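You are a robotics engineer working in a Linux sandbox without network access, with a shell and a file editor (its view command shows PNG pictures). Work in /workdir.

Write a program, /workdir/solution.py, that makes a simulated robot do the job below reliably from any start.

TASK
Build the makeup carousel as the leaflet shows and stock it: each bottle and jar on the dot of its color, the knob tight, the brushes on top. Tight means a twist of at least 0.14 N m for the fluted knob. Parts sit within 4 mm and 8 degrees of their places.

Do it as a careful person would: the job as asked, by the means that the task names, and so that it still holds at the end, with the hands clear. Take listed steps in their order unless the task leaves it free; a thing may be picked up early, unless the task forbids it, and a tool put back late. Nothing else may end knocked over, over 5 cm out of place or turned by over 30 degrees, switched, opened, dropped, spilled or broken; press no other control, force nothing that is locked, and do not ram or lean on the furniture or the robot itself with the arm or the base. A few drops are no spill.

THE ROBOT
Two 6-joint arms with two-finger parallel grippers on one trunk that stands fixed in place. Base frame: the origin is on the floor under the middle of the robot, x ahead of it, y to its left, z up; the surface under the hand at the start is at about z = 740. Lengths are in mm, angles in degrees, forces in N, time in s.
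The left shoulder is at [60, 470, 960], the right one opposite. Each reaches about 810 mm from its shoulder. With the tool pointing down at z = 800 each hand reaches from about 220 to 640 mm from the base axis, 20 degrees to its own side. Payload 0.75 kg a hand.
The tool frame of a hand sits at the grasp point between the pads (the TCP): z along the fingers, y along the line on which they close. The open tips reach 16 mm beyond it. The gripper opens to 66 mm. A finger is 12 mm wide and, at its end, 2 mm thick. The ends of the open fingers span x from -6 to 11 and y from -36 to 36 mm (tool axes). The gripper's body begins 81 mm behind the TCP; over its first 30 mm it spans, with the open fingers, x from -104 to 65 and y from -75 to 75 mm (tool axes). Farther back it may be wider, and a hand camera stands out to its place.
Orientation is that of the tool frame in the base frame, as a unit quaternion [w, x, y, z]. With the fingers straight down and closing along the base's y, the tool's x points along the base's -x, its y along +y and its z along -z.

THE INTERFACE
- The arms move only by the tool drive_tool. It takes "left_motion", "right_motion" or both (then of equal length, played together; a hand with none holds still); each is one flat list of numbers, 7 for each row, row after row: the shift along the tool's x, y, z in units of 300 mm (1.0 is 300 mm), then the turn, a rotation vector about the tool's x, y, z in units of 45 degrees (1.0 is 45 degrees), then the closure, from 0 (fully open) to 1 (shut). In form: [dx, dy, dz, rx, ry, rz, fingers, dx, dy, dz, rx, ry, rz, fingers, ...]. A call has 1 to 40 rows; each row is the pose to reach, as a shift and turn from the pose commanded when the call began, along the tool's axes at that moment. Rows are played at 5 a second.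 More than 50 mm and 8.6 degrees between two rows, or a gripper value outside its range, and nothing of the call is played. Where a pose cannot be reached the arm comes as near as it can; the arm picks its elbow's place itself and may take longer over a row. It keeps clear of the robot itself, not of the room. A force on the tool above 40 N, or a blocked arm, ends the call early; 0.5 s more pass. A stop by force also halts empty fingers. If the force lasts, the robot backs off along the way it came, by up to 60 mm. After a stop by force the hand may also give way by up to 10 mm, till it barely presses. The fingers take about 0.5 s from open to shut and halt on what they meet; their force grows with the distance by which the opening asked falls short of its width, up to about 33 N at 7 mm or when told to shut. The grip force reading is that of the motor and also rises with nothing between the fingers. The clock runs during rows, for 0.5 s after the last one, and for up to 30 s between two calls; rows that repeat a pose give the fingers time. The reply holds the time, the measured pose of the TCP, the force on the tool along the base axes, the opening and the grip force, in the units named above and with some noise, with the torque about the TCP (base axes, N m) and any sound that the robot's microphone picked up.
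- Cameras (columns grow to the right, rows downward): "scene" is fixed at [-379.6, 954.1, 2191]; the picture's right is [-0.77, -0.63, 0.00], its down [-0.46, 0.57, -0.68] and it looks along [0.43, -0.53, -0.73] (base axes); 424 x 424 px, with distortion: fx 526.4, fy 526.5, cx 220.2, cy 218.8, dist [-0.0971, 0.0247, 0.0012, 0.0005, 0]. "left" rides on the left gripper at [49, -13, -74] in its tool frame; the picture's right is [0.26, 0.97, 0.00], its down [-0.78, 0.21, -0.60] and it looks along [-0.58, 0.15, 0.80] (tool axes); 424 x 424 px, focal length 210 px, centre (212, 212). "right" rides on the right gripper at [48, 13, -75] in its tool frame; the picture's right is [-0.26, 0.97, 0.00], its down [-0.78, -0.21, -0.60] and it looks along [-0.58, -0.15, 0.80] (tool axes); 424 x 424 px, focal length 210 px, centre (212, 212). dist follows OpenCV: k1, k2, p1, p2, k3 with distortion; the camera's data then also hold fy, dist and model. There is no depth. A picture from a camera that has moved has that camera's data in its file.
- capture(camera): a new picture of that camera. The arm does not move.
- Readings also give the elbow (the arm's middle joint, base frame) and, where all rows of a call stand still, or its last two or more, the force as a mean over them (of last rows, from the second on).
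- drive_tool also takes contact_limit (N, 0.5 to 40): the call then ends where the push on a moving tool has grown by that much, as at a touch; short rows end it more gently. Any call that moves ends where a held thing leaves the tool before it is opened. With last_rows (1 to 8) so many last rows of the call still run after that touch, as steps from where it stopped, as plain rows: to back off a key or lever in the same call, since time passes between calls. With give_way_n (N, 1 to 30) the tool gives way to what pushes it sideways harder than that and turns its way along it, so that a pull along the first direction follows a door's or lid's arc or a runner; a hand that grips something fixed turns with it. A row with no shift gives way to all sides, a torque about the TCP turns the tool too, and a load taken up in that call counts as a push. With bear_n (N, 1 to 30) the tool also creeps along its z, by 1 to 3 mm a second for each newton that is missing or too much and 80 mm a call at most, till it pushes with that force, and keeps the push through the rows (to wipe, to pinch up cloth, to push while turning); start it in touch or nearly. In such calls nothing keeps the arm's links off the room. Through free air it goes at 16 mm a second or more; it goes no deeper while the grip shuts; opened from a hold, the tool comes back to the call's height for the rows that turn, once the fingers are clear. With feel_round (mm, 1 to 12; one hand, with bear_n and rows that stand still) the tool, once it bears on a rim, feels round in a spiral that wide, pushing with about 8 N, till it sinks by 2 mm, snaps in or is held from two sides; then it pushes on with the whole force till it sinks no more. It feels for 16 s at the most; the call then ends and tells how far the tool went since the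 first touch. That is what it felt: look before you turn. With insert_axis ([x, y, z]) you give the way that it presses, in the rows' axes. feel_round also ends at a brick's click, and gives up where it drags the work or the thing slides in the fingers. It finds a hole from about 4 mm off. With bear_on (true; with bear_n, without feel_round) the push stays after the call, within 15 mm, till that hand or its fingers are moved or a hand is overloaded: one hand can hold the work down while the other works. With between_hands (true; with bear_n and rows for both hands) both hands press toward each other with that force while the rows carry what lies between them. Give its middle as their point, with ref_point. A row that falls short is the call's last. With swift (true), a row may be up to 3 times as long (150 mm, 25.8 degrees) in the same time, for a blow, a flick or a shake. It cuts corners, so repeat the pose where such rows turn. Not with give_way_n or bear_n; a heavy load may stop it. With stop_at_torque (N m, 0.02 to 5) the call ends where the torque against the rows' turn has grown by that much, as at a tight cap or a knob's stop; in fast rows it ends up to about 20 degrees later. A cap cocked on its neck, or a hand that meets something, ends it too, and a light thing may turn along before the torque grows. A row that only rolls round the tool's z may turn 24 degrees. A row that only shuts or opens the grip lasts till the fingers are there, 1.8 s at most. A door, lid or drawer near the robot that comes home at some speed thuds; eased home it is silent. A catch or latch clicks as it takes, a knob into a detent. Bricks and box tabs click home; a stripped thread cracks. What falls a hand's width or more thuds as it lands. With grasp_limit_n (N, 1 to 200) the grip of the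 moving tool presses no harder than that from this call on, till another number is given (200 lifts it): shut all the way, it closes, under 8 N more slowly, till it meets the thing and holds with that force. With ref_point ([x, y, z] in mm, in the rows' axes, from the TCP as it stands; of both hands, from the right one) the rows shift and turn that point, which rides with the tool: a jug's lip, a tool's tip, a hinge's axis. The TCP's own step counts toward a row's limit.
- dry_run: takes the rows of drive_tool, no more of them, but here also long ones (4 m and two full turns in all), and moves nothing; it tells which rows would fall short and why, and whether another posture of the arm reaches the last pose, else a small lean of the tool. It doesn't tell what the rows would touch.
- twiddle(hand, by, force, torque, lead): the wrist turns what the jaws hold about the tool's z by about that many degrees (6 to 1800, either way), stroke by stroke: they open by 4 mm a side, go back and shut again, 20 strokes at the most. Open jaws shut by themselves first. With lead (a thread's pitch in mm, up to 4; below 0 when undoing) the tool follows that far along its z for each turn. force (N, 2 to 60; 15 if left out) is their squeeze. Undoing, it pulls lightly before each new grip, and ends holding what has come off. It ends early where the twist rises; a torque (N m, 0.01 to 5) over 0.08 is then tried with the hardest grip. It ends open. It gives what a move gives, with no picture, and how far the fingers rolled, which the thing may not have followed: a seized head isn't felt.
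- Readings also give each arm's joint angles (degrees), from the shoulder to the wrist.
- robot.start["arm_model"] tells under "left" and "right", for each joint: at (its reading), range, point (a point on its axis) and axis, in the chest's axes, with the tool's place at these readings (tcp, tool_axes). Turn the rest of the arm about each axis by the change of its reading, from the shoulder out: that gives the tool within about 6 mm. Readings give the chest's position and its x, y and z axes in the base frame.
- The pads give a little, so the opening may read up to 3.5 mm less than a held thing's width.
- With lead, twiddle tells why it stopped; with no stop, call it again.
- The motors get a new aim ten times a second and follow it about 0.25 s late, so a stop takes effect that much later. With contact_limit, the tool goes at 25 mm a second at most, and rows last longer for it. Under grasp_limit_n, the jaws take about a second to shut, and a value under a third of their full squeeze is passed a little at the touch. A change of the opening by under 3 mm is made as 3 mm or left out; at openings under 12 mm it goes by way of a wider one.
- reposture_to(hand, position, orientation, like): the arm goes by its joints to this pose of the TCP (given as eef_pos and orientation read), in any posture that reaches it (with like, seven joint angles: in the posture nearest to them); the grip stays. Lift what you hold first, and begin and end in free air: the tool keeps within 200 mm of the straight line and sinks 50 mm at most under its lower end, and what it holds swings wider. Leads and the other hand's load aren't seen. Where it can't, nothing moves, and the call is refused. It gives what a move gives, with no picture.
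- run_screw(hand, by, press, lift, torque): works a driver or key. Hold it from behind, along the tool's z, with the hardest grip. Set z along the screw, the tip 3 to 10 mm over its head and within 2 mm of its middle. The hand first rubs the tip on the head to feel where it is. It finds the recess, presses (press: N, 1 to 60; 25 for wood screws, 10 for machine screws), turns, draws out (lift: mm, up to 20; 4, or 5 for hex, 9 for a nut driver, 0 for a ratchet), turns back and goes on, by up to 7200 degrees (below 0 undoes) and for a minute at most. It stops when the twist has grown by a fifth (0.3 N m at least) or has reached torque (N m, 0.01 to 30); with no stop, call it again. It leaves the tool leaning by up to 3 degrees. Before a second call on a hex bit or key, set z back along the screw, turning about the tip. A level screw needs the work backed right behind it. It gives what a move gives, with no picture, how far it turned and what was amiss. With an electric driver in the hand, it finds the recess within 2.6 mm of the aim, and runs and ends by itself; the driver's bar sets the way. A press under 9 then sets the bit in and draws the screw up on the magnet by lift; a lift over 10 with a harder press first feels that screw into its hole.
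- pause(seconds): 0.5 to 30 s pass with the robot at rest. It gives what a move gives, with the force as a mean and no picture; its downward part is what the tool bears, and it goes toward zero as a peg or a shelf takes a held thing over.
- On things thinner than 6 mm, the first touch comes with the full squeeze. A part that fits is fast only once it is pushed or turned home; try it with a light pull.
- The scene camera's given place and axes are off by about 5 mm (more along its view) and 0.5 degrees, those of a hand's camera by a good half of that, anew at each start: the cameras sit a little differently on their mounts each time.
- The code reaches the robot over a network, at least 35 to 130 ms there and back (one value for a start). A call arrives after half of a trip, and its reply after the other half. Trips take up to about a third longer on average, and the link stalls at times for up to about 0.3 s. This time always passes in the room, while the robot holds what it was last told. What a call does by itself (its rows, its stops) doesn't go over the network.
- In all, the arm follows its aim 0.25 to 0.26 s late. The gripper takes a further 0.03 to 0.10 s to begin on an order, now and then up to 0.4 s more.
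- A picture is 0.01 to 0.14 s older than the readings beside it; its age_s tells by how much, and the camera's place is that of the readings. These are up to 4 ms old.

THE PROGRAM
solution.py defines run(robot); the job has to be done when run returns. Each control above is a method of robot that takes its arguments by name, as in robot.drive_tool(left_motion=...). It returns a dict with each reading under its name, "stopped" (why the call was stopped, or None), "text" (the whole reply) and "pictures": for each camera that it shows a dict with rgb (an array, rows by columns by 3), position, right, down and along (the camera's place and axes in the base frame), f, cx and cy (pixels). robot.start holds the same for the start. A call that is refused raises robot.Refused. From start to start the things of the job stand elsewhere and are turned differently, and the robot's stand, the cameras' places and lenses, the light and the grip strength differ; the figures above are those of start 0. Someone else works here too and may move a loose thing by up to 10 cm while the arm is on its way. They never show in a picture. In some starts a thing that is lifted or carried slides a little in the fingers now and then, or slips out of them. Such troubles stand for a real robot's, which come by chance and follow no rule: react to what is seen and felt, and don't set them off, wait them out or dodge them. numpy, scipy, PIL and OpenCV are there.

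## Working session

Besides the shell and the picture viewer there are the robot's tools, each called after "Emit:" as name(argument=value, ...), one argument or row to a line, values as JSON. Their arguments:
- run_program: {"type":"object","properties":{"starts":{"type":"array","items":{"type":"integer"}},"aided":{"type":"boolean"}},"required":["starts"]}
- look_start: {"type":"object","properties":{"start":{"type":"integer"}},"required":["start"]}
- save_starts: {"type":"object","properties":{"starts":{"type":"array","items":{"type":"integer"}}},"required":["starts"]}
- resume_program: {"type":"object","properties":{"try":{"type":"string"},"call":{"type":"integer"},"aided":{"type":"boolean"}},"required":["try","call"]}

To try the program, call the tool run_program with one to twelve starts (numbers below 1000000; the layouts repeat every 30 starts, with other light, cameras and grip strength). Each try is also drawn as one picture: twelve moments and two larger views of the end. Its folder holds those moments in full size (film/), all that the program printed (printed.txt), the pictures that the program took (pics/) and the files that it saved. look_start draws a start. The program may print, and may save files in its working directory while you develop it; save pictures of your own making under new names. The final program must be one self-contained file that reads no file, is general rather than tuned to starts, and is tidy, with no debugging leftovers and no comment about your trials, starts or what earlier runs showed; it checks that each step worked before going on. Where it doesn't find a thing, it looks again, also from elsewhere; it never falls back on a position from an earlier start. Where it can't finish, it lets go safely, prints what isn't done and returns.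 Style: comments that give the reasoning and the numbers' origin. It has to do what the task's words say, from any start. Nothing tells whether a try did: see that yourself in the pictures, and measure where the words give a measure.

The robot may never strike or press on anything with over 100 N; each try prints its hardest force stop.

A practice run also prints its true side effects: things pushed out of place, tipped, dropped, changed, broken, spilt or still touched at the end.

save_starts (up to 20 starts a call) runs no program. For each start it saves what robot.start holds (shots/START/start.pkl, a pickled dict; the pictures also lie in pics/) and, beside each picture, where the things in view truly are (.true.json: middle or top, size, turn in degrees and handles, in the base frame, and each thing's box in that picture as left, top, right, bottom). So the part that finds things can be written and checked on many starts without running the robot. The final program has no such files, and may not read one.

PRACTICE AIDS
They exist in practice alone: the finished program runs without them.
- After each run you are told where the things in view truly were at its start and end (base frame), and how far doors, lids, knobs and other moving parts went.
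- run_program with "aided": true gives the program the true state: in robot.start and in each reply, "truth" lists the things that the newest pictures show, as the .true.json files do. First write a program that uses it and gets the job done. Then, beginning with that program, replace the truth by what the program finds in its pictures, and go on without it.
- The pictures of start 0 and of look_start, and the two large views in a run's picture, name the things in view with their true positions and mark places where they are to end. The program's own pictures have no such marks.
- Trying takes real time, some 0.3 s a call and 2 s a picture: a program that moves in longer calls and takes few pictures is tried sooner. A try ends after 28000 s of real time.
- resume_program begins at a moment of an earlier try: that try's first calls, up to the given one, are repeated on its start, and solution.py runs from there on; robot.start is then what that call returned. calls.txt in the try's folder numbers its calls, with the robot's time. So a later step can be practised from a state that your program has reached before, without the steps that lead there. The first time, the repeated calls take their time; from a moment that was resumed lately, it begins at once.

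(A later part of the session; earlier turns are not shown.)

View /workdir/v/a.png

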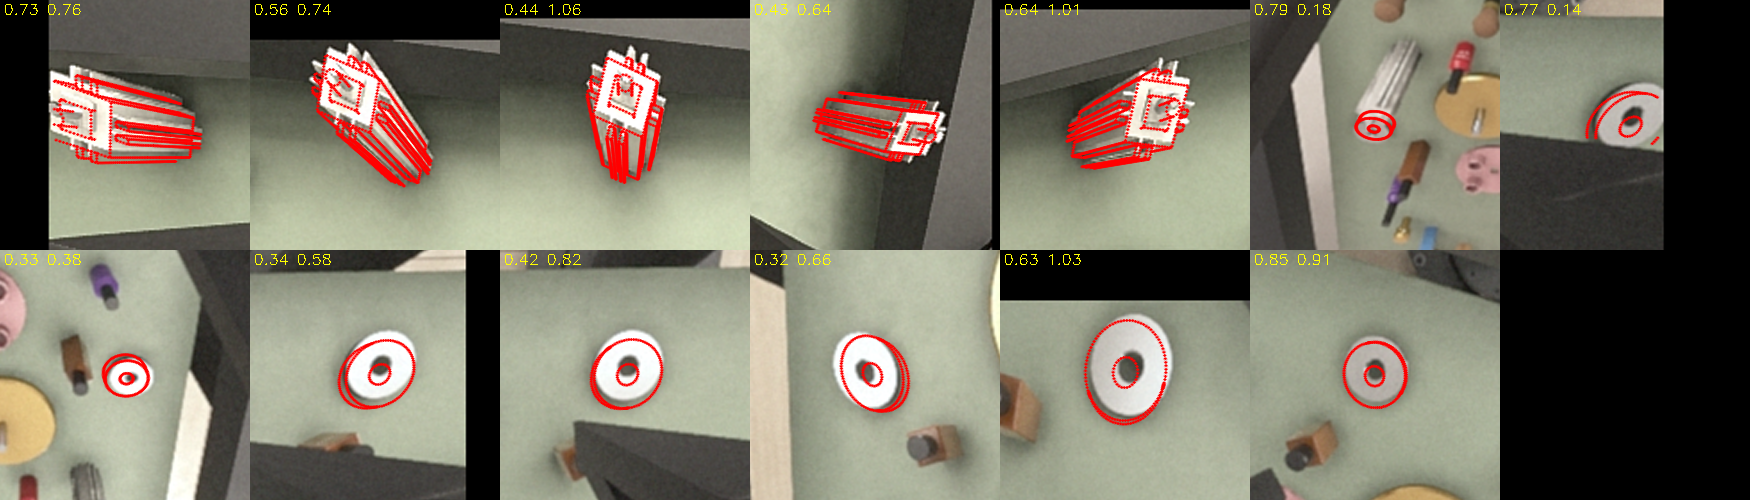

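```bash
cd /workdir; ls -la . src dev tools; wc -l src/*.py; cat src/a_head.py src/b_shape.py src/c_parts.py
```

```text
.:
total 92
drwxr-xr-x 10 agent agent  4096 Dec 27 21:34 .
drwxr-xr-x 22 root  root   4096 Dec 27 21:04 ..
drwxr-xr-x  2 agent agent  4096 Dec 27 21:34 dev
drwxr-xr-x  2 agent agent  4096 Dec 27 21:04 pics
drwxr-xr-x 25 agent agent  4096 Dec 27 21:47 runs
drwxr-xr-x 32 agent agent  4096 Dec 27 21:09 shots
-rw-r--r--  1 agent agent 49152 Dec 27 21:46 solution.py
drwxr-xr-x  2 agent agent  4096 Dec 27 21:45 src
drwxr-xr-x  3 agent agent  4096 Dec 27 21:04 start0
drwxr-xr-x  2 agent agent  4096 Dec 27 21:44 tools
drwxr-xr-x  2 agent agent  4096 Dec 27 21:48 v

dev:
total 16
drwxr-xr-x  2 agent agent 4096 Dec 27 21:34 .
drwxr-xr-x 10 agent agent 4096 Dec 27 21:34 ..
-rw-r--r--  1 agent agent  407 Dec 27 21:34 spy.py
-rw-r--r--  1 agent agent  756 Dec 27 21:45 survey.py

src:
total 76
drwxr-xr-x  2 agent agent 4096 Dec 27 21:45 .
drwxr-xr-x 10 agent agent 4096 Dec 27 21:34 ..
-rw-r--r--  1 agent agent 2491 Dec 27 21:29 a_head.py
-rw-r--r--  1 agent agent 5576 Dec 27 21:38 b_shape.py
-rw-r--r--  1 agent agent 6008 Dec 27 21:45 c_parts.py
-rw-r--r--  1 agent agent 9599 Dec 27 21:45 d_view.py
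-rw-r--r--  1 agent agent 3620 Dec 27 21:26 e_kin.py
-rw-r--r--  1 agent agent 4197 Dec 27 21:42 f_cal.py
-rw-r--r--  1 agent agent 3367 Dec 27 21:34 g_arm.py
-rw-r--r--  1 agent agent 8486 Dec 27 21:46 h_find.py
-rw-r--r--  1 agent agent 4641 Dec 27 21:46 i_world.py

tools:
total 364
drwxr-xr-x  2 agent agent   4096 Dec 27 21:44 .
drwxr-xr-x 10 agent agent   4096 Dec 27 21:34 ..
-rw-r--r--  1 agent agent   3731 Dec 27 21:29 ba.py
-rw-r--r--  1 agent agent   4053 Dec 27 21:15 base0.py
-rw-r--r--  1 agent agent    320 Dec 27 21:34 build.py
-rw-r--r--  1 agent agent    388 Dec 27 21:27 cal16left.pkl
-rw-r--r--  1 agent agent 133192 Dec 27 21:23 cal_008_start16.pkl
-rw-r--r--  1 agent agent 133085 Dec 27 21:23 cal_008_start18.pkl
-rw-r--r--  1 agent agent   1828 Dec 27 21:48 lib.py
-rw-r--r--  1 agent agent   1208 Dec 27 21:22 m_cal.py
-rw-r--r--  1 agent agent   1951 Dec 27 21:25 m_cp.py
-rw-r--r--  1 agent agent   2344 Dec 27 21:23 m_err.py
-rw-r--r--  1 agent agent   3635 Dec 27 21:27 m_err2.py
-rw-r--r--  1 agent agent   2210 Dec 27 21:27 m_parts.py
-rw-r--r--  1 agent agent   3309 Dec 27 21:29 m_parts2.py
-rw-r--r--  1 agent agent   2201 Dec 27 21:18 m_tt.py
-rw-r--r--  1 agent agent   1168 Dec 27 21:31 maps.py
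-rw-r--r--  1 agent agent    782 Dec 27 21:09 mont.py
-rw-r--r--  1 agent agent    765 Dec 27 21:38 t1.py
-rw-r--r--  1 agent agent   2734 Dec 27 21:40 t2.py
-rw-r--r--  1 agent agent   1287 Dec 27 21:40 t3.py
-rw-r--r--  1 agent agent   2359 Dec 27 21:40 t4.py
-rw-r--r--  1 agent agent   1085 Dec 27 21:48 t5.py
-rw-r--r--  1 agent agent    761 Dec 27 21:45 t6.py
-rw-r--r--  1 agent agent    534 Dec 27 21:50 t7.py
-rw-r--r--  1 agent agent   2456 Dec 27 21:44 t8.py
-rw-r--r--  1 agent agent   1021 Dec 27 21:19 tt.pkl
   99 src/a_head.py
  119 src/b_shape.py
  183 src/c_parts.py
  183 src/d_view.py
   78 src/e_kin.py
   88 src/f_cal.py
   80 src/g_arm.py
  154 src/h_find.py
  104 src/i_world.py
 1088 total
"""Builds and stocks the makeup carousel.

Units are mm, degrees and N. Poses are 4x4 matrices in the base frame unless a name says
otherwise; a part's own frame has its origin in the middle of its underside, z up.
"""
import collections
import functools
import itertools

import cv2
import numpy as np
from scipy.spatial.transform import Rotation

TABLE_Z = 740.0
UP = np.array([0.0, 0.0, 1.0])


# ------------------------------------------------------------------------------ geometry

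def turn(axis, degrees):
    """Rotation matrix about axis 0, 1 or 2."""
    c, s = np.cos(np.radians(degrees)), np.sin(np.radians(degrees))
    i, j = (axis + 1) % 3, (axis + 2) % 3
    R = np.eye(3)
    R[i, i], R[i, j], R[j, i], R[j, j] = c, -s, s, c
    return R


def pose(position=(0, 0, 0), R=None):
    T = np.eye(4)
    T[:3, 3] = position
    if R is not None:
        T[:3, :3] = R
    return T


def upright(x, y, z, yaw=0.0):
    return pose((x, y, z), turn(2, yaw))


def inverse(T):
    return pose(-T[:3, :3].T @ T[:3, 3], T[:3, :3].T)


def carry(T, points):
    return np.asarray(points, float) @ T[:3, :3].T + T[:3, 3]


def nudge(d):
    """The pose for a shift d[:3] and a rotation vector d[3:] in degrees."""
    return pose(d[:3], cv2.Rodrigues(np.radians(np.asarray(d[3:], float)))[0])


def offset(A, B):
    """The d for which A @ nudge(d) is B."""
    D = inverse(A) @ B
    return np.r_[D[:3, 3], Rotation.from_matrix(D[:3, :3]).as_rotvec(degrees=True)]


def transfer(T):
    """The matrix that turns a nudge of the frame T into the same nudge of the frame T is given in."""
    R, (x, y, z) = T[:3, :3], np.radians(T[:3, 3])
    return np.block([[R, np.array([[0, -z, y], [z, 0, -x], [-y, x, 0]]) @ R], [np.zeros((3, 3)), R]])


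def firmness(spreads, about=np.eye(4)):
    """Inverse covariance of a part's pose, from six spreads that hold in the frame `about` of it."""
    A = transfer(inverse(about)) / np.array(spreads, float)[:, None]
    return A.T @ A


def shifted(T, by):
    return pose(by) @ T


def yaw_of(T):
    return np.degrees(np.arctan2(T[1, 0], T[0, 0]))


def lean_of(T):
    return np.degrees(np.arccos(np.clip(T[2, 2], -1, 1)))


def wrap(angle, period=360.0):
    return (angle + period / 2) % period - period / 2


def heading(v):
    return np.degrees(np.arctan2(v[1], v[0]))


def norm(v):
    return float(np.linalg.norm(v))


def unit(v):
    v = np.asarray(v, float)
    return v / np.maximum(np.linalg.norm(v, axis=-1, keepdims=True), 1e-9)


# -------------------------------------------------------------------------------- shapes

# What is known of the colour on the inner side of an edge, as a direction in RGB.
CUES = collections.defaultdict(lambda: (0, 0, 0), white=(1, 1, 1), black=(-1, -1, -1), red=(1, -1, 0),
                               pink=(1, -1, 0), teal=(-1, 1, 0), blue=(-1, 0, 1), purple=(0, -1, 1),
                               **dict.fromkeys(("gold", "yellow", "tan", "brown", "bristle"), (1, 0, -1)))


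class Shape:
    """A part as the camera sees it: points on its edges, and painted solids that can hide them."""

    def __init__(self, spacing=1.93):
        self.spacing = spacing
        self.marks = np.zeros((0, 9))   # point, tangent (the inner side on its left), cue
        self.flanks = []
        self.solids = []

    def _mark(self, points, tangents, paint):
        columns = np.broadcast_arrays(points, tangents, np.array(CUES[paint], float))
        self.marks = np.vstack([self.marks, np.hstack(columns)])

    def line(self, a, b, paint=None):
        a, b = np.array(a, float), np.array(b, float)
        n = max(1, round(norm(b - a) / self.spacing))
        self._mark(a + np.outer((np.arange(n) + 0.5) / n, b - a), unit(b - a), paint)

    def loop(self, corners, z, paint=None, hole=False):
        corners = list(corners[::-1] if hole else corners)
        for a, b in zip(corners, corners[1:] + corners[:1]):
            self.line((*a, z), (*b, z), paint)

    def circle(self, r, z, paint=None, at=(0, 0), hole=False):
        n = max(10, round(2 * np.pi * r / self.spacing))
        a = np.arange(n) * 2 * np.pi / n
        ring = np.c_[np.cos(a), np.sin(a), 0 * a]
        self._mark(ring * r + (*at, z), np.cross(UP, ring) * (-1 if hole else 1), paint)

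    def flank(self, r0, z0, r1, z1, paint=None, at=(0, 0)):
        """The outline of a cone's or cylinder's side, which moves with the viewpoint."""
        self.flanks.append((r0, z0, r1, z1, CUES[paint], np.array([*at, 0.0])))

    def solid(self, paint, outer, bore=None):
        self.solids.append((paint, outer, bore))

    def barrel(self, paint, r, z0, z1, at=(0, 0), bore=None):
        self.flank(r, z0, r, z1, paint, at)
        self.solid(paint, prism(polygon(r, at), z0, z1), bore and prism(polygon(bore * 1.01, at), z0 - 1, z1 + 1))

    def block(self, paint, corners, z0, z1):
        self.loop(corners, z1)
        for c in corners:
            self.line((*c, z0), (*c, z1))
        self.solid(paint, prism(corners, z0, z1))

    def edges(self, eye):
        """All edge points for a viewpoint in the part's frame, hidden ones included."""
        marks = [self.marks]
        for r0, z0, r1, z1, cue, at in self.flanks:
            e = eye - at
            slope = (r1 - r0) / (z1 - z0)
            spread = np.arccos(np.clip((r0 + slope * (e[2] - z0)) / max(norm(e[:2]), 1e-6), -1, 1))
            n = max(1, round((z1 - z0) / self.spacing))
            t = (np.arange(n)[:, None] + 0.5) / n
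            for way in (1, -1):
                angle = np.arctan2(e[1], e[0]) + way * spread
                out = np.array([np.cos(angle), np.sin(angle), 0])
                a, b = at + out * r0 + UP * z0, at + out * r1 + UP * z1
                # Seen from inside the cone's shadow, the side has no outline.
                tangent = unit(b - a) * way * (0.15 < spread < np.pi - 0.15)
                marks.append(np.hstack(np.broadcast_arrays(a + t * (b - a), tangent, np.array(cue, float))))
        return np.vstack(marks)

    def cast(self, points, eye, margin=0.0):
        """For each point, the solid that the eye sees on the way to it (-1 for none) and how far
        that is along the way from the point (0) to the eye (1)."""
        which, where = np.full(len(points), -1), np.zeros(len(points))
        for k, (_, outer, bore) in enumerate(self.solids):
            near, far = crossing(outer, points, eye, -margin)
            i = np.flatnonzero(far > near)
            if bore is not None and len(i):
                enter, leave = crossing(bore, points[i], eye, margin)
                far[i] = np.where(leave < far[i], far[i], np.minimum(enter, far[i]))
            seen = far > np.maximum(near, where)
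            which[seen], where[seen] = k, far[seen]
        return which, where

    def hides(self, points, eye):
        return self.cast(points, eye, 0.2)[0] >= 0


def polygon(r, at=(0, 0)):
    n = 24 if r < 40 else 48
    a = np.arange(n) * 2 * np.pi / n
    return np.c_[np.cos(a), np.sin(a)] * r + at


def rectangle(length, width, at=(0, 0), yaw=0):
    corners = np.array([(-1, -1), (1, -1), (1, 1), (-1, 1)]) * (length / 2, width / 2) + at
    return corners @ turn(2, yaw)[:2, :2].T


def prism(corners, z0, z1, R=np.eye(3)):
    """A convex prism as rows (normal, distance) of its faces; corners run anticlockwise."""
    corners = np.asarray(corners, float)
    sides = unit(np.roll(corners, -1, 0) - corners)
    normals = np.c_[sides[:, 1], -sides[:, 0], 0 * sides[:, 0]]
    distances = np.r_[(normals[:, :2] * corners).sum(1), z1, -z0]
    return np.c_[np.vstack([normals, UP, -UP]) @ R.T, distances]


def crossing(faces, points, eye, margin):
    """From where to where (0 to 1) the way from each point to the eye is inside a convex solid."""
    start = points @ faces[:, :3].T - faces[:, 3] - margin
    fall = start - (faces[:, :3] @ eye - faces[:, 3] - margin)
    t = start / np.where(np.abs(fall) < 1e-9, 1e-9, fall)
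    entering = fall > -1e-9
    return np.where(entering, t, 0).max(1).clip(0), np.where(entering, 1, t).min(1).clip(None, 1)



# --------------------------------------------------------------------------------- parts
# All sizes were measured in close-up pictures of the hand cameras.

def foot_shape():
    s = Shape(2.93)
    s.circle(72.3, 12.5)
    s.circle(75, 9, "gold")
    s.solid("gold", prism(polygon(72.3), 0, 12.5))
    s.barrel("steel", 8, 12.5, 49)
    s.circle(5.4, 52)
    return s


def ring_shape():
    s = Shape()
    s.barrel("steel", 28, 0, 12, bore=8.55)
    s.circle(28, 0)
    s.circle(28, 12)
    s.circle(8.55, 12, hole=True)
    return s


# The turntable's pockets: the middle, the kind of thing that fits, and the pocket's turn.
POCKETS = [((36.55, 72.6), "jar"), ((72.6, 36.55), "jar"), ((72.6, -36.55), "lacquer"), ((36.55, -72.6), "lacquer"),
           ((-54.1, -56.0), "perfume"), ((-36.55, 72.6), "foundation"), ((-72.6, 36.55), "foundation")]
FLOOR, POCKET_TOP = 7.0, 20.5   # heights on the turntable


def turntable_shape():
    s = Shape(2.93)
    s.circle(113, 21.8, "white")
    s.circle(109.56, 21.8, "white", hole=True)
    s.solid("white", prism(polygon(113), 0, 21.8), prism(polygon(109.9), FLOOR - 0.5, 99))
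    for at, kind in POCKETS:
        if kind in ("jar", "lacquer"):
            inner, outer = (20.55, 23.72) if kind == "jar" else (15.52, 18.62)
            s.circle(outer, POCKET_TOP, "white", at)
            s.circle(inner, POCKET_TOP, "white", at, hole=True)
            outer, inner = polygon(outer, at), polygon(inner * 1.01, at)
        else:
            sizes = ((48.3, 25.6), (54.75, 32.56)) if kind == "perfume" else ((29.6, 29.6), (36.8, 36.8))
            inner, outer = (rectangle(*size, at) for size in sizes)
            s.loop(outer, POCKET_TOP, "white")
            s.loop(inner, POCKET_TOP, "white", hole=True)
        s.solid("white", prism(outer, FLOOR, POCKET_TOP), prism(inner, 0, 99))
        s.circle(10.87, FLOOR, "black", at)
    for yaw, y in itertools.product(range(0, 360, 90), (4.8, -4.8)):
        wall = rectangle(23.7, 1.63, (97.7, y), yaw)
        s.loop(wall, 21.9, "white")
        s.solid("white", prism(wall, FLOOR, 21.9))
    s.loop(rectangle(24, 24), 35.5)
    s.solid("white", prism(rectangle(24, 24), FLOOR, 35.5))
    return s


def jar_shape(paint):
    s = Shape()
    s.barrel(paint, 20, 1, 28.5)
    s.circle(20, 1, paint)
    s.circle(20.2, 28.5)
    s.barrel(None, 20.4, 28.5, 39.5)   # the lid's side mirrors whatever is near
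    s.solid("steel", prism(polygon(20.4), 39.5, 40))
    s.circle(20.4, 40)
    return s


def lacquer_shape(paint):
    s = Shape()
    s.barrel(paint, 15, 1, 37)
    s.circle(15, 1, paint)
    s.circle(15, 37)
    s.solid(paint, prism(polygon(11), 37, 40))
    s.barrel("black", 8.08, 41.7, 74)
    s.circle(8.08, 41.7, "black")
    s.circle(8.08, 74)
    return s


def bottle_shape(paint, length, width, shoulder, cap, top):
    s = Shape()
    s.block(paint, rectangle(length, width), 1, shoulder)
    s.loop(rectangle(length, width), 1, paint)
    s.barrel(cap, 9.47, shoulder, top)
    s.circle(9.47, top)
    return s


def column_shape():
    s = Shape()
    s.block("white", rectangle(32, 32), 0, 103)
    s.loop(rectangle(32, 32), 0)
    s.block("white", rectangle(16, 16), 103, 107)
    s.barrel("steel", 4, 107, 122)
    s.circle(4, 122)
    for yaw, y in itertools.product(range(0, 360, 90), (3.9, -3.9)):
        s.block("white", rectangle(7, 3.2, (19.5, y), yaw), 0, 98)
    return s


PLATE = np.array([(-44, 0), (44, 0), (44, 50), (7.9, 100), (-44, 100)], float)   # x and z; tall side at -x


def add_divider(s, T=np.eye(4)):
    for y in (-2, 2):
        corners = carry(T, np.insert(PLATE, 1, y, axis=1))
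        for a, b in zip(corners, np.roll(corners, -1, 0)):
            s.line(a, b)
    faces = prism(PLATE, -2, 2, T[:3, :3] @ turn(0, 90))
    faces[:, 3] += faces[:, :3] @ T[:3, 3]
    s.solid("pink", faces)
    return s


RACK_SLOTS = [upright(0, 42 - 28 * i, 4, 180 * i) for i in range(4)]


def rack_shape(dividers=()):
    s = Shape(2.93)
    s.block("rack", rectangle(104.3, 116.4), 0, 19.75)
    s.loop(rectangle(104.3, 116.4), 0)
    for T in dividers:
        add_divider(s, T)
    return s


CUPS = [47.2 * turn(2, 45 + 90 * i)[:2, 0] for i in range(4)]
DECK_FLOOR = 6.6


def deck_shape():
    s = Shape(2.93)
    s.circle(70, 0, "pink")
    s.circle(70, DECK_FLOOR)
    s.loop(rectangle(16.8, 16.8), DECK_FLOOR, hole=True)
    s.solid("pink", prism(polygon(70), 0, DECK_FLOOR), prism(rectangle(16.8, 16.8), -1, 9))
    for at in CUPS:
        s.barrel("pink", 15, DECK_FLOOR, 20, at, bore=12.7)
        s.circle(15, 20, at=at)
        s.circle(12.7, 20, at=at, hole=True)
    return s


def knob_shape():
    s = Shape()
    s.barrel("gold", 14, 0, 20)
    s.circle(14, 0, "gold")
    s.circle(14, 20)
    return s


def brush_shape():
    s = Shape()
    s.barrel("black", 11.3, 0, 30)
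    s.circle(11.3, 0, "black")
    s.barrel(None, 11.85, 30, 40)   # the ferrule mirrors whatever is near
    s.flank(11.85, 40, 17.4, 62.5, "bristle")
    s.circle(17.4, 62.5, "bristle")
    for r, z0, z1 in ((13, 40, 52), (15.5, 52, 61), (17.4, 61, 63.5), (13.5, 63.5, 69)):
        s.solid("bristle", prism(polygon(r), z0, z1))
    return s


# A finger's corners in the tool's frame, y counted from half the gap: the four of its tip,
# then the same four at its root (near the camera or far, inner or outer).
FINGER = np.array([(7.1, 0.6, 17.1), (-2.8, 0.6, 17.1), (7.1, 3.6, 17.1), (-2.8, 3.6, 17.1),
                   (23, 7.9, -54), (-29, 7.9, -54), (20.6, 36.7, -54), (-29, 30, -54)])


def fingers(gap):
    return [(FINGER + (0, gap / 2, 0)) * (1, way, 1) for way in (1, -1)]


def fingers_shape(gap):
    """The edges with which the open fingers stand out against the room."""
    s = Shape(1.47)
    for way, c in zip((1, -1), fingers(gap)):
        run = [c[2] + 0.38 * (c[6] - c[2]), c[2], c[0], c[1], c[1] + 0.8 * (c[5] - c[1])][::way]
        for a, b in zip(run, run[1:]):
            if norm(a - b) > 5:
                s.line(a, b, "black")
    return s
```

```bash
cd /workdir; cat src/d_view.py src/e_kin.py src/f_cal.py
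```

```text
# ------------------------------------------------------------------------------ pictures

FAINTEST_EDGE = 4.0   # grey levels a pixel: about twice what the grain makes
EDGE_NOISE = 0.8      # px; neighbouring points err together, so more than one point's scatter

# Each paint's log(R/G), log(B/G) and log brightness, less those of the table top, which takes
# out a camera's cast and exposure.
GREY = np.array([0.09, 0.11])
PAINTS = {"table": (0, 0, -0.05), "white": (0.09, 0.11, 0.1), "steel": (0.09, 0.12, 0.1), "black": (0.09, 0.08, -1.2),
          "gold": (0.29, -0.33, -0.1), "pink": (0.37, 0.16, 0), "rack": (0.17, 0.14, -0.2),
          "red": (0.95, 0.12, -0.6), "purple": (0.37, 0.68, -0.45), "yellow": (0.21, -0.6, -0.4),
          "teal": (-0.52, 0.04, -0.55), "blue": (-0.25, 0.41, -0.15), "tan": (0.27, -0.145, -0.1),
          "brown": (0.43, -0.23, -0.7), "bristle": (0.38, -0.08, -0.4)}

# A fitted pose, its inverse covariance, the share of the visible outline that lies on edges,
# and the share of the outline that is visible.
Fit = collections.namedtuple("Fit", "T info match visible")


def tint(rgb):
    logs = np.log(np.asarray(rgb, np.float32) + 4)
    return np.stack([logs[..., 0] - logs[..., 1], logs[..., 2] - logs[..., 1], logs.mean(-1)], -1)


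def likeness(tints, paint):
    """From 0 to 1, how well tints (relative to the table's) go with a paint."""
    ideal = np.array(PAINTS[paint], np.float32)
    off = tints - ideal
    if paint == "black":
        return np.clip((-0.5 - tints[..., 2]) / 0.4, 0, 1) * (np.abs(off[..., :2]).max(-1) < 0.25)
    # Gloss, shade and blur change a paint's saturation and brightness much more than its hue.
    depth = norm(ideal[:2] - GREY)
    x, y = unit(ideal[:2] - GREY) if depth > 0.05 else (1, 0)
    miss = (((off[..., 0] * x + off[..., 1] * y) / (0.04 + 0.45 * depth ** 1.5)) ** 2
            + ((off[..., 1] * x - off[..., 0] * y) / (0.04 + 0.07 * depth)) ** 2 + (off[..., 2] / 0.6) ** 2)
    return 1 / (1 + (miss / 2) ** 2)


class Picture:
    """One picture of a hand camera, with the arm's calibration and its joint readings then."""

    def __init__(self, data, calibration, q):
        self.data, self.calibration, self.q = data, calibration, q
        self.rgb = np.asarray(data["rgb"], np.float32)
        self.focal = data["f"]
        # The given centre counts from the picture's corner, arrays from the first pixel's middle.
        self.centre = np.array([data["cx"], data["cy"]]) - 0.5
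        self.smooth = cv2.GaussianBlur(self.rgb, (0, 0), 0.6)
        self.soft = cv2.GaussianBlur(self.rgb, (0, 0), 1.0)
        self.open = np.ones(self.rgb.shape[:2], bool)

    @property
    def camera(self):
        return self.calibration.tool(self.q) @ self.calibration.mount()

    def slopes(self):
        return np.stack([cv2.Sobel(self.soft, -1, 1, 0), cv2.Sobel(self.soft, -1, 0, 1)], -1) / 8

    def tints(self):
        tints = tint(self.soft)
        red, blue = tints[..., 0], tints[..., 1]
        green = self.open & (np.abs(red + blue + 0.25) < 0.12) & (np.abs(red - blue - 0.08) < 0.32)
        return tints - (np.median(tints[green], 0) if green.sum() > 500 else np.float32((-0.04, -0.2, 4.85)))

    def cover_fingers(self, gap):
        covered = np.zeros(self.open.shape, np.uint8)
        covered[-40:] = 1   # the gripper's rail
        for corners in fingers(gap):
            pixels = self.project(carry(inverse(self.calibration.mount()), corners))
            cv2.fillConvexPoly(covered, cv2.convexHull(np.rint(pixels).astype(np.int32)), 1)
        self.open = cv2.dilate(covered, np.ones((5, 5), np.uint8)) == 0

    def project(self, points):
        return points[..., :2] / np.maximum(points[..., 2:], 1.0) * self.focal + self.centre

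    def rays(self, pixels):
        flat = (np.asarray(pixels, float) - self.centre) / self.focal
        return np.concatenate([flat, np.ones_like(flat[..., :1])], -1)

    def shows(self, pixels):
        i = np.rint(pixels).astype(int)
        size = np.array(self.open.shape[::-1])
        inside = ((i >= 3) & (i < size - 3)).all(-1)
        i = np.clip(i, 0, size - 1)
        return inside & self.open[i[..., 1], i[..., 0]]

    def sample(self, pixels, layer=None):
        pixels = pixels.astype(np.float32)
        return cv2.remap(self.smooth if layer is None else layer, pixels[..., 0], pixels[..., 1],
                         cv2.INTER_CUBIC, borderMode=cv2.BORDER_REPLICATE)

    def outline(self, marks, T):
        """Pixels and inward normals of edge points of a part at T (in the camera's frame)."""
        points = carry(T, marks[:, :3])
        pixels = self.project(points)
        run = self.project(points + marks[:, 3:6] @ T[:3, :3].T) - pixels
        return pixels, unit(run)[:, ::-1] * (1, -1), np.linalg.norm(run, axis=1) * points[:, 2] / self.focal

    def visible(self, shape, T, others=(), most=4000):
        """Which of a shape's edge points this picture shows; others are (shape, pose) in the way."""
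        eye = inverse(T)[:3, 3]
        marks = shape.edges(eye)
        marks = marks[::1 + len(marks) // most]
        pixels, _, length = self.outline(marks, T)
        seen = self.shows(pixels) & (length > 0.12) & (carry(T, marks[:, :3])[:, 2] > 15)
        for other, where in [(shape, T), *others]:
            i = np.flatnonzero(seen)
            back = inverse(where)
            seen[i] = ~other.hides(carry(back @ T, marks[i, :3]), back[:3, 3])
        return marks, seen

    def edge_strength(self, pixels, normals, cues, steps):
        """Colour slope across each edge at the given steps along its normal."""
        along = normals[:, ::-1] * (1, -1)
        grid = pixels[:, None] + np.r_[steps[0] - 0.5, steps, steps[-1] + 0.5][:, None] * normals[:, None]
        colour = sum(self.sample(grid + k * along[:, None]) for k in (-1, 0, 1)) / 3
        slope = colour[:, 2:] - colour[:, :-2]
        agrees = (slope * cues[:, None]).sum(-1) >= 0
        return np.linalg.norm(slope, axis=-1) * agrees

    def nearest_edges(self, pixels, normals, cues, reach):
        """How far along each normal the likeliest edge lies, and its strength (0 for none)."""
        steps = np.arange(-np.ceil(reach) - 0.5, np.ceil(reach) + 0.6, 0.5)
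        s = self.edge_strength(pixels, normals, cues, steps)
        before, here, after = s[:, :-2], s[:, 1:-1], s[:, 2:]
        peak = (here >= before) & (here > after) & (here > FAINTEST_EDGE)
        merit = peak * np.sqrt(here) * np.exp(-0.5 * (steps[1:-1] / (0.6 * reach)) ** 2)
        row, k = np.arange(len(s)), merit.argmax(1)
        a, b, c = before[row, k], here[row, k], after[row, k]
        fine = np.clip(0.25 * (a - c) / np.minimum(a - 2 * b + c, -1e-6), -0.25, 0.25)
        return steps[1:-1][k] + fine, b * peak[row, k]

    def fit(self, shape, T, prior, others=(), reaches=(4, 3, 2.5, 2, 1.5, 1.5), start=None):
        """Slides a shape onto the picture's edges; prior is the firmness of the expected pose T."""
        expected, T = T, T if start is None else start
        for i, reach in enumerate(reaches):
            if i % 3 == 0:
                marks, seen = self.visible(shape, T, others)
                marks = marks[seen]
            if len(marks) < 12:
                return Fit(T, np.zeros((6, 6)), 0.0, 0.0)
            pixels, normals, _ = self.outline(marks, T)
            gaps, strength = self.nearest_edges(pixels, normals, marks[:, 6:], reach)
            points = carry(T, marks[:, :3])
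            pull = np.c_[normals, -(normals * points[:, :2]).sum(1) / points[:, 2]] * self.focal / points[:, 2:]
            pull = pull @ T[:3, :3]
            J = np.c_[pull, np.radians(np.cross(marks[:, :3], pull))]
            step, back = np.zeros(6), offset(T, expected)
            for _ in range(3):
                miss = gaps - J @ step
                weight = np.minimum(strength / 15, 1) / (1 + (miss * 4 / reach) ** 2) / EDGE_NOISE ** 2
                info = J.T @ (J * weight[:, None])
                step = np.linalg.solve(info + prior, J.T @ (weight * gaps) + prior @ back)
            T = T @ nudge(step)
        return Fit(T, info, float(np.mean((strength > 0) & (np.abs(miss) < 0.9))), len(marks) / len(seen))

    def search(self, shape, guesses, span, others=()):
        """Slides each guess by up to span pixels onto the most edges. Returns (score, pose) of each."""
        results = []
        for T in guesses:
            marks, seen = self.visible(shape, T, others, most=400)
            marks = marks[seen]
            if len(marks) < 12:
                results.append((0.0, T))
                continue
            pixels, normals, _ = self.outline(marks, T)
            grid = np.rint(pixels).astype(int)[:, :, None] + np.arange(-span, span + 1)
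            grid = np.clip(grid, 0, len(self.rgb) - 1)
            slope = np.einsum("nvuck,nk->nvuc", self.slopes[grid[:, 1, :, None], grid[:, 0, None, :]], normals)
            agrees = np.einsum("nvuc,nc->nvu", slope, marks[:, 6:]) >= 0
            score = (np.minimum(np.linalg.norm(slope, axis=-1), 12) * agrees).mean(0)
            v, u = np.unravel_index(score.argmax(), score.shape)
            results.append((score.max(), self.slid(T, pixels.mean(0), (u - span, v - span))))
        return results

    def slid(self, T, pixel, by):
        """The pose T, swung about the camera so that its picture moves by so many pixels."""
        swing = np.cross(unit(self.rays(pixel)), unit(self.rays(np.add(pixel, by))))
        return nudge(np.r_[0, 0, 0, np.degrees(swing)]) @ T

# ---------------------------------------------------------------------------- kinematics

# Link sizes as robot.start["arm_model"] gives them. Joints are counted as on the right arm;
# the left one's waist and rolls run the other way.
SHOULDER = {"left": np.array([60.0, 470.0, 960.0]), "right": np.array([60.0, -470.0, 960.0])}
MIRROR = {"left": -1, "right": 1}
UPPER_ARM, FOREARM, HAND = np.array([59.55, 0.0, 300.0]), 300.0, 199.8
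CRANK = np.degrees(np.arctan2(UPPER_ARM[0], UPPER_ARM[2]))
POINTING_DOWN = np.diag([-1.0, 1.0, -1.0])


def chain(side, q):
    """The tool's pose for six joint angles, and a point and the axis of each joint."""
    waist = turn(2, q[0])
    upper = waist @ turn(1, q[1])
    fore = upper @ turn(1, q[2])
    rolled = fore @ turn(2, q[3])
    R = rolled @ turn(1, q[4]) @ turn(2, q[5])
    shoulder = SHOULDER[side]
    elbow = shoulder + upper @ UPPER_ARM
    wrist = elbow + fore[:, 2] * FOREARM
    return (pose(wrist + R[:, 2] * HAND, R), np.array([shoulder, shoulder, elbow, wrist, wrist, wrist]),
            np.array([UP, waist[:, 1], waist[:, 1], fore[:, 2], rolled[:, 1], R[:, 2]]))


def jacobian(side, q):
    """Shift and turn of the tool, in its own axes, for a degree of each joint."""
    T, points, axes = chain(side, q)
    R = T[:3, :3]
    return np.hstack([np.radians(np.cross(axes, T[:3, 3] - points)) @ R, axes @ R]).T


def solve_joints(side, T):
    """Joint angles (elbow up, wrist bent forward) for a tool pose, or None beyond the reach."""
    wrist = T[:3, 3] - T[:3, 2] * HAND - SHOULDER[side]
    upper = norm(UPPER_ARM)
    cosine = (wrist @ wrist - upper ** 2 - FOREARM ** 2) / (2 * upper * FOREARM)
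    if abs(cosine) > 1:
        return None
    bend = np.arccos(cosine)
    rise = np.arctan2(norm(wrist[:2]), wrist[2]) - np.arctan2(FOREARM * np.sin(bend), upper + FOREARM * cosine)
    q = [heading(wrist), np.degrees(rise) - CRANK, np.degrees(bend) + CRANK]
    M = (turn(2, q[0]) @ turn(1, q[1] + q[2])).T @ T[:3, :3]
    return np.array(q + [heading(M[:2, 2]), lean_of(M), heading((-M[2, 0], M[2, 1]))])


def read_joints(side, reply):
    """Joint angles from a reply: those given to 0.1 degrees, sharpened by the tool's pose."""
    s = MIRROR[side]
    q = np.array(reply[side + "_joint angles"])[[0, 1, 3, 4, 5, 6]] * (s, 1, 1, s, 1, s)
    w, x, y, z = reply[side + "_orientation"]
    T = pose(reply[side + "_eef_pos"], Rotation.from_quat([x, y, z, w]).as_matrix())
    weight = 1 / np.array([0.1, 0.1, 0.1, 0.06, 0.06, 0.06])
    A = np.vstack([jacobian(side, q) * weight[:, None], np.eye(6) / 0.04])
    b = np.r_[offset(chain(side, q)[0], T) * weight, np.zeros(6)]
    return q + np.linalg.lstsq(A, b, rcond=None)[0]


def gravity_load(side, q, mass=0.0):
    """Rough torque (N m) of the links' weight, and of a held mass (kg), on each joint."""
    T, points, axes = chain(side, q)
    weights = [(1, 0.8, 0.35 * points[1] + 0.65 * points[2]), (2, 0.75, (points[2] + points[3]) / 2),
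               (5, 0.8, carry(T, (-10, 0, -110))), (5, mass, T[:3, 3])]
    torque = np.zeros(6)
    for last, kilos, centre in weights:
        arm = centre - points[:last + 1]
        torque[:last + 1] += kilos * 9.81e-3 * (arm[:, 0] * axes[:last + 1, 1] - arm[:, 1] * axes[:last + 1, 0])
    return torque


def camera_mount(side):
    """A hand camera's nominal pose in the tool's frame."""
    s = MIRROR[side]
    along, right = unit((-0.5765, -0.1526 * s, 0.8027)), unit((-0.2555 * s, 0.9668, 0))
    right = unit(right - along * (right @ along))
    return pose((48.22, 12.78 * s, -74.5), np.stack([right, np.cross(along, right), along], 1))


# --------------------------------------------------------------------------- calibration

class Calibration:
    """How an arm truly lies, given its readings.

    The values are six joint offsets, six flex rates (degrees per N m of weight) and the camera's
    displacement on its mount. Their spreads follow from the stated errors: some degrees at the
    fingertips, and a good half of 5 mm and 0.5 degrees for the mount.
    """
    SPREAD = np.array([1.5, 0.7, 1.0, 3.0, 1.5, 1.5, 1e-3, 0.04, 0.2, 0.3, 0.3, 1e-3, 4, 3, 5, 0.3, 0.3, 0.3])

    def __init__(self, side):
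        self.side = side
        self.values = np.zeros(18)

    def true_joints(self, q, mass=0.0):
        return q + self.values[:6] + self.values[6:12] * gravity_load(self.side, q, mass)

    def tool(self, q, mass=0.0):
        return chain(self.side, self.true_joints(q, mass))[0]

    def mount(self):
        return nudge(self.values[12:]) @ camera_mount(self.side)

    def reading_for(self, T, mass=0.0):
        """The joint readings at which the tool truly lies at T, or None."""
        q = solve_joints(self.side, T)
        if q is None:
            return None
        rough = q - self.values[:6]
        return rough - self.values[6:12] * gravity_load(self.side, rough, mass)

    def sensitivity(self, q):
        """The camera's nudge, in the tool's frame, for a unit of each value."""
        J = jacobian(self.side, self.true_joints(q))
        return np.hstack([J, J * gravity_load(self.side, q), np.eye(6)])


# What a camera saw: the arm's calibration and joint readings, a key for the part (None for the
# arm's own fingers), and the part's fit in the camera's frame.
Sighting = collections.namedtuple("Sighting", "calibration q key fit")
ON_TABLE = (300, 300, 0.4, 0.2, 0.2, 60)   # spreads of a part that stands on the table


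def adjust(sightings, places):
    """Solves for the arms' calibrations and the places of the parts (a dict of poses) together."""
    owners = list(dict.fromkeys(s.calibration for s in sightings))
    column = {c: 18 * i for i, c in enumerate(owners)}
    column.update({key: 18 * len(owners) + 6 * i for i, key in enumerate(places)})
    size = 18 * len(owners) + 6 * len(places)
    level = {key: upright(*T[:2, 3], T[2, 3], yaw_of(T)) for key, T in places.items()}
    for tolerance in (1e3, 100, 30, 10, 10):
        H, g, misses = np.zeros((size, size)), np.zeros(size), []
        for c in owners:
            i = slice(column[c], column[c] + 18)
            H[i, i], g[i] = np.diag(c.SPREAD ** -2.0), -c.values / c.SPREAD ** 2
        for key, T in places.items():
            i = slice(column[key], column[key] + 6)
            H[i, i] = firmness(ON_TABLE)
            g[i] = H[i, i] @ offset(T, level[key])
        for c, q, key, fit in sightings:
            J = np.zeros((6, size))
            in_tool = np.eye(4) if key is None else inverse(c.tool(q)) @ places[key]
            if key is None:
                J[:, column[c] + 12:column[c] + 18] = -np.eye(6)
            else:
                J[:, column[c]:column[c] + 18] = -transfer(inverse(in_tool)) @ c.sensitivity(q)
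                J[:, column[key]:column[key] + 6] = np.eye(6)
            # Even a perfect fit leaves the readings' noise, about 0.3 mm and 0.08 degrees, and
            # blur falsifies a part's size, and with it its distance and lean, a little.
            noise = np.linalg.inv(firmness((0.3, 0.3, 0.3, 0.08, 0.08, 0.08), inverse(fit.T)))
            if key is not None:
                ray = np.r_[0.015 * inverse(fit.T)[:3, 3], 0, 0, 0]
                noise += np.outer(ray, ray) + np.diag([0, 0, 0, 0.3, 0.3, 0])
            info = np.linalg.solve(np.eye(6) + fit.info @ noise, fit.info)
            miss = offset(inverse(c.mount()) @ in_tool, fit.T)
            misses.append(miss @ info @ miss)
            info = info / (1 + misses[-1] / tolerance)
            H += J.T @ info @ J
            g += J.T @ info @ miss
        step = np.linalg.solve(H, g)
        for c in owners:
            c.values += step[column[c]:column[c] + 18]
        for key in places:
            places[key] = places[key] @ nudge(step[column[key]:column[key] + 6])
    return np.array(misses)
```

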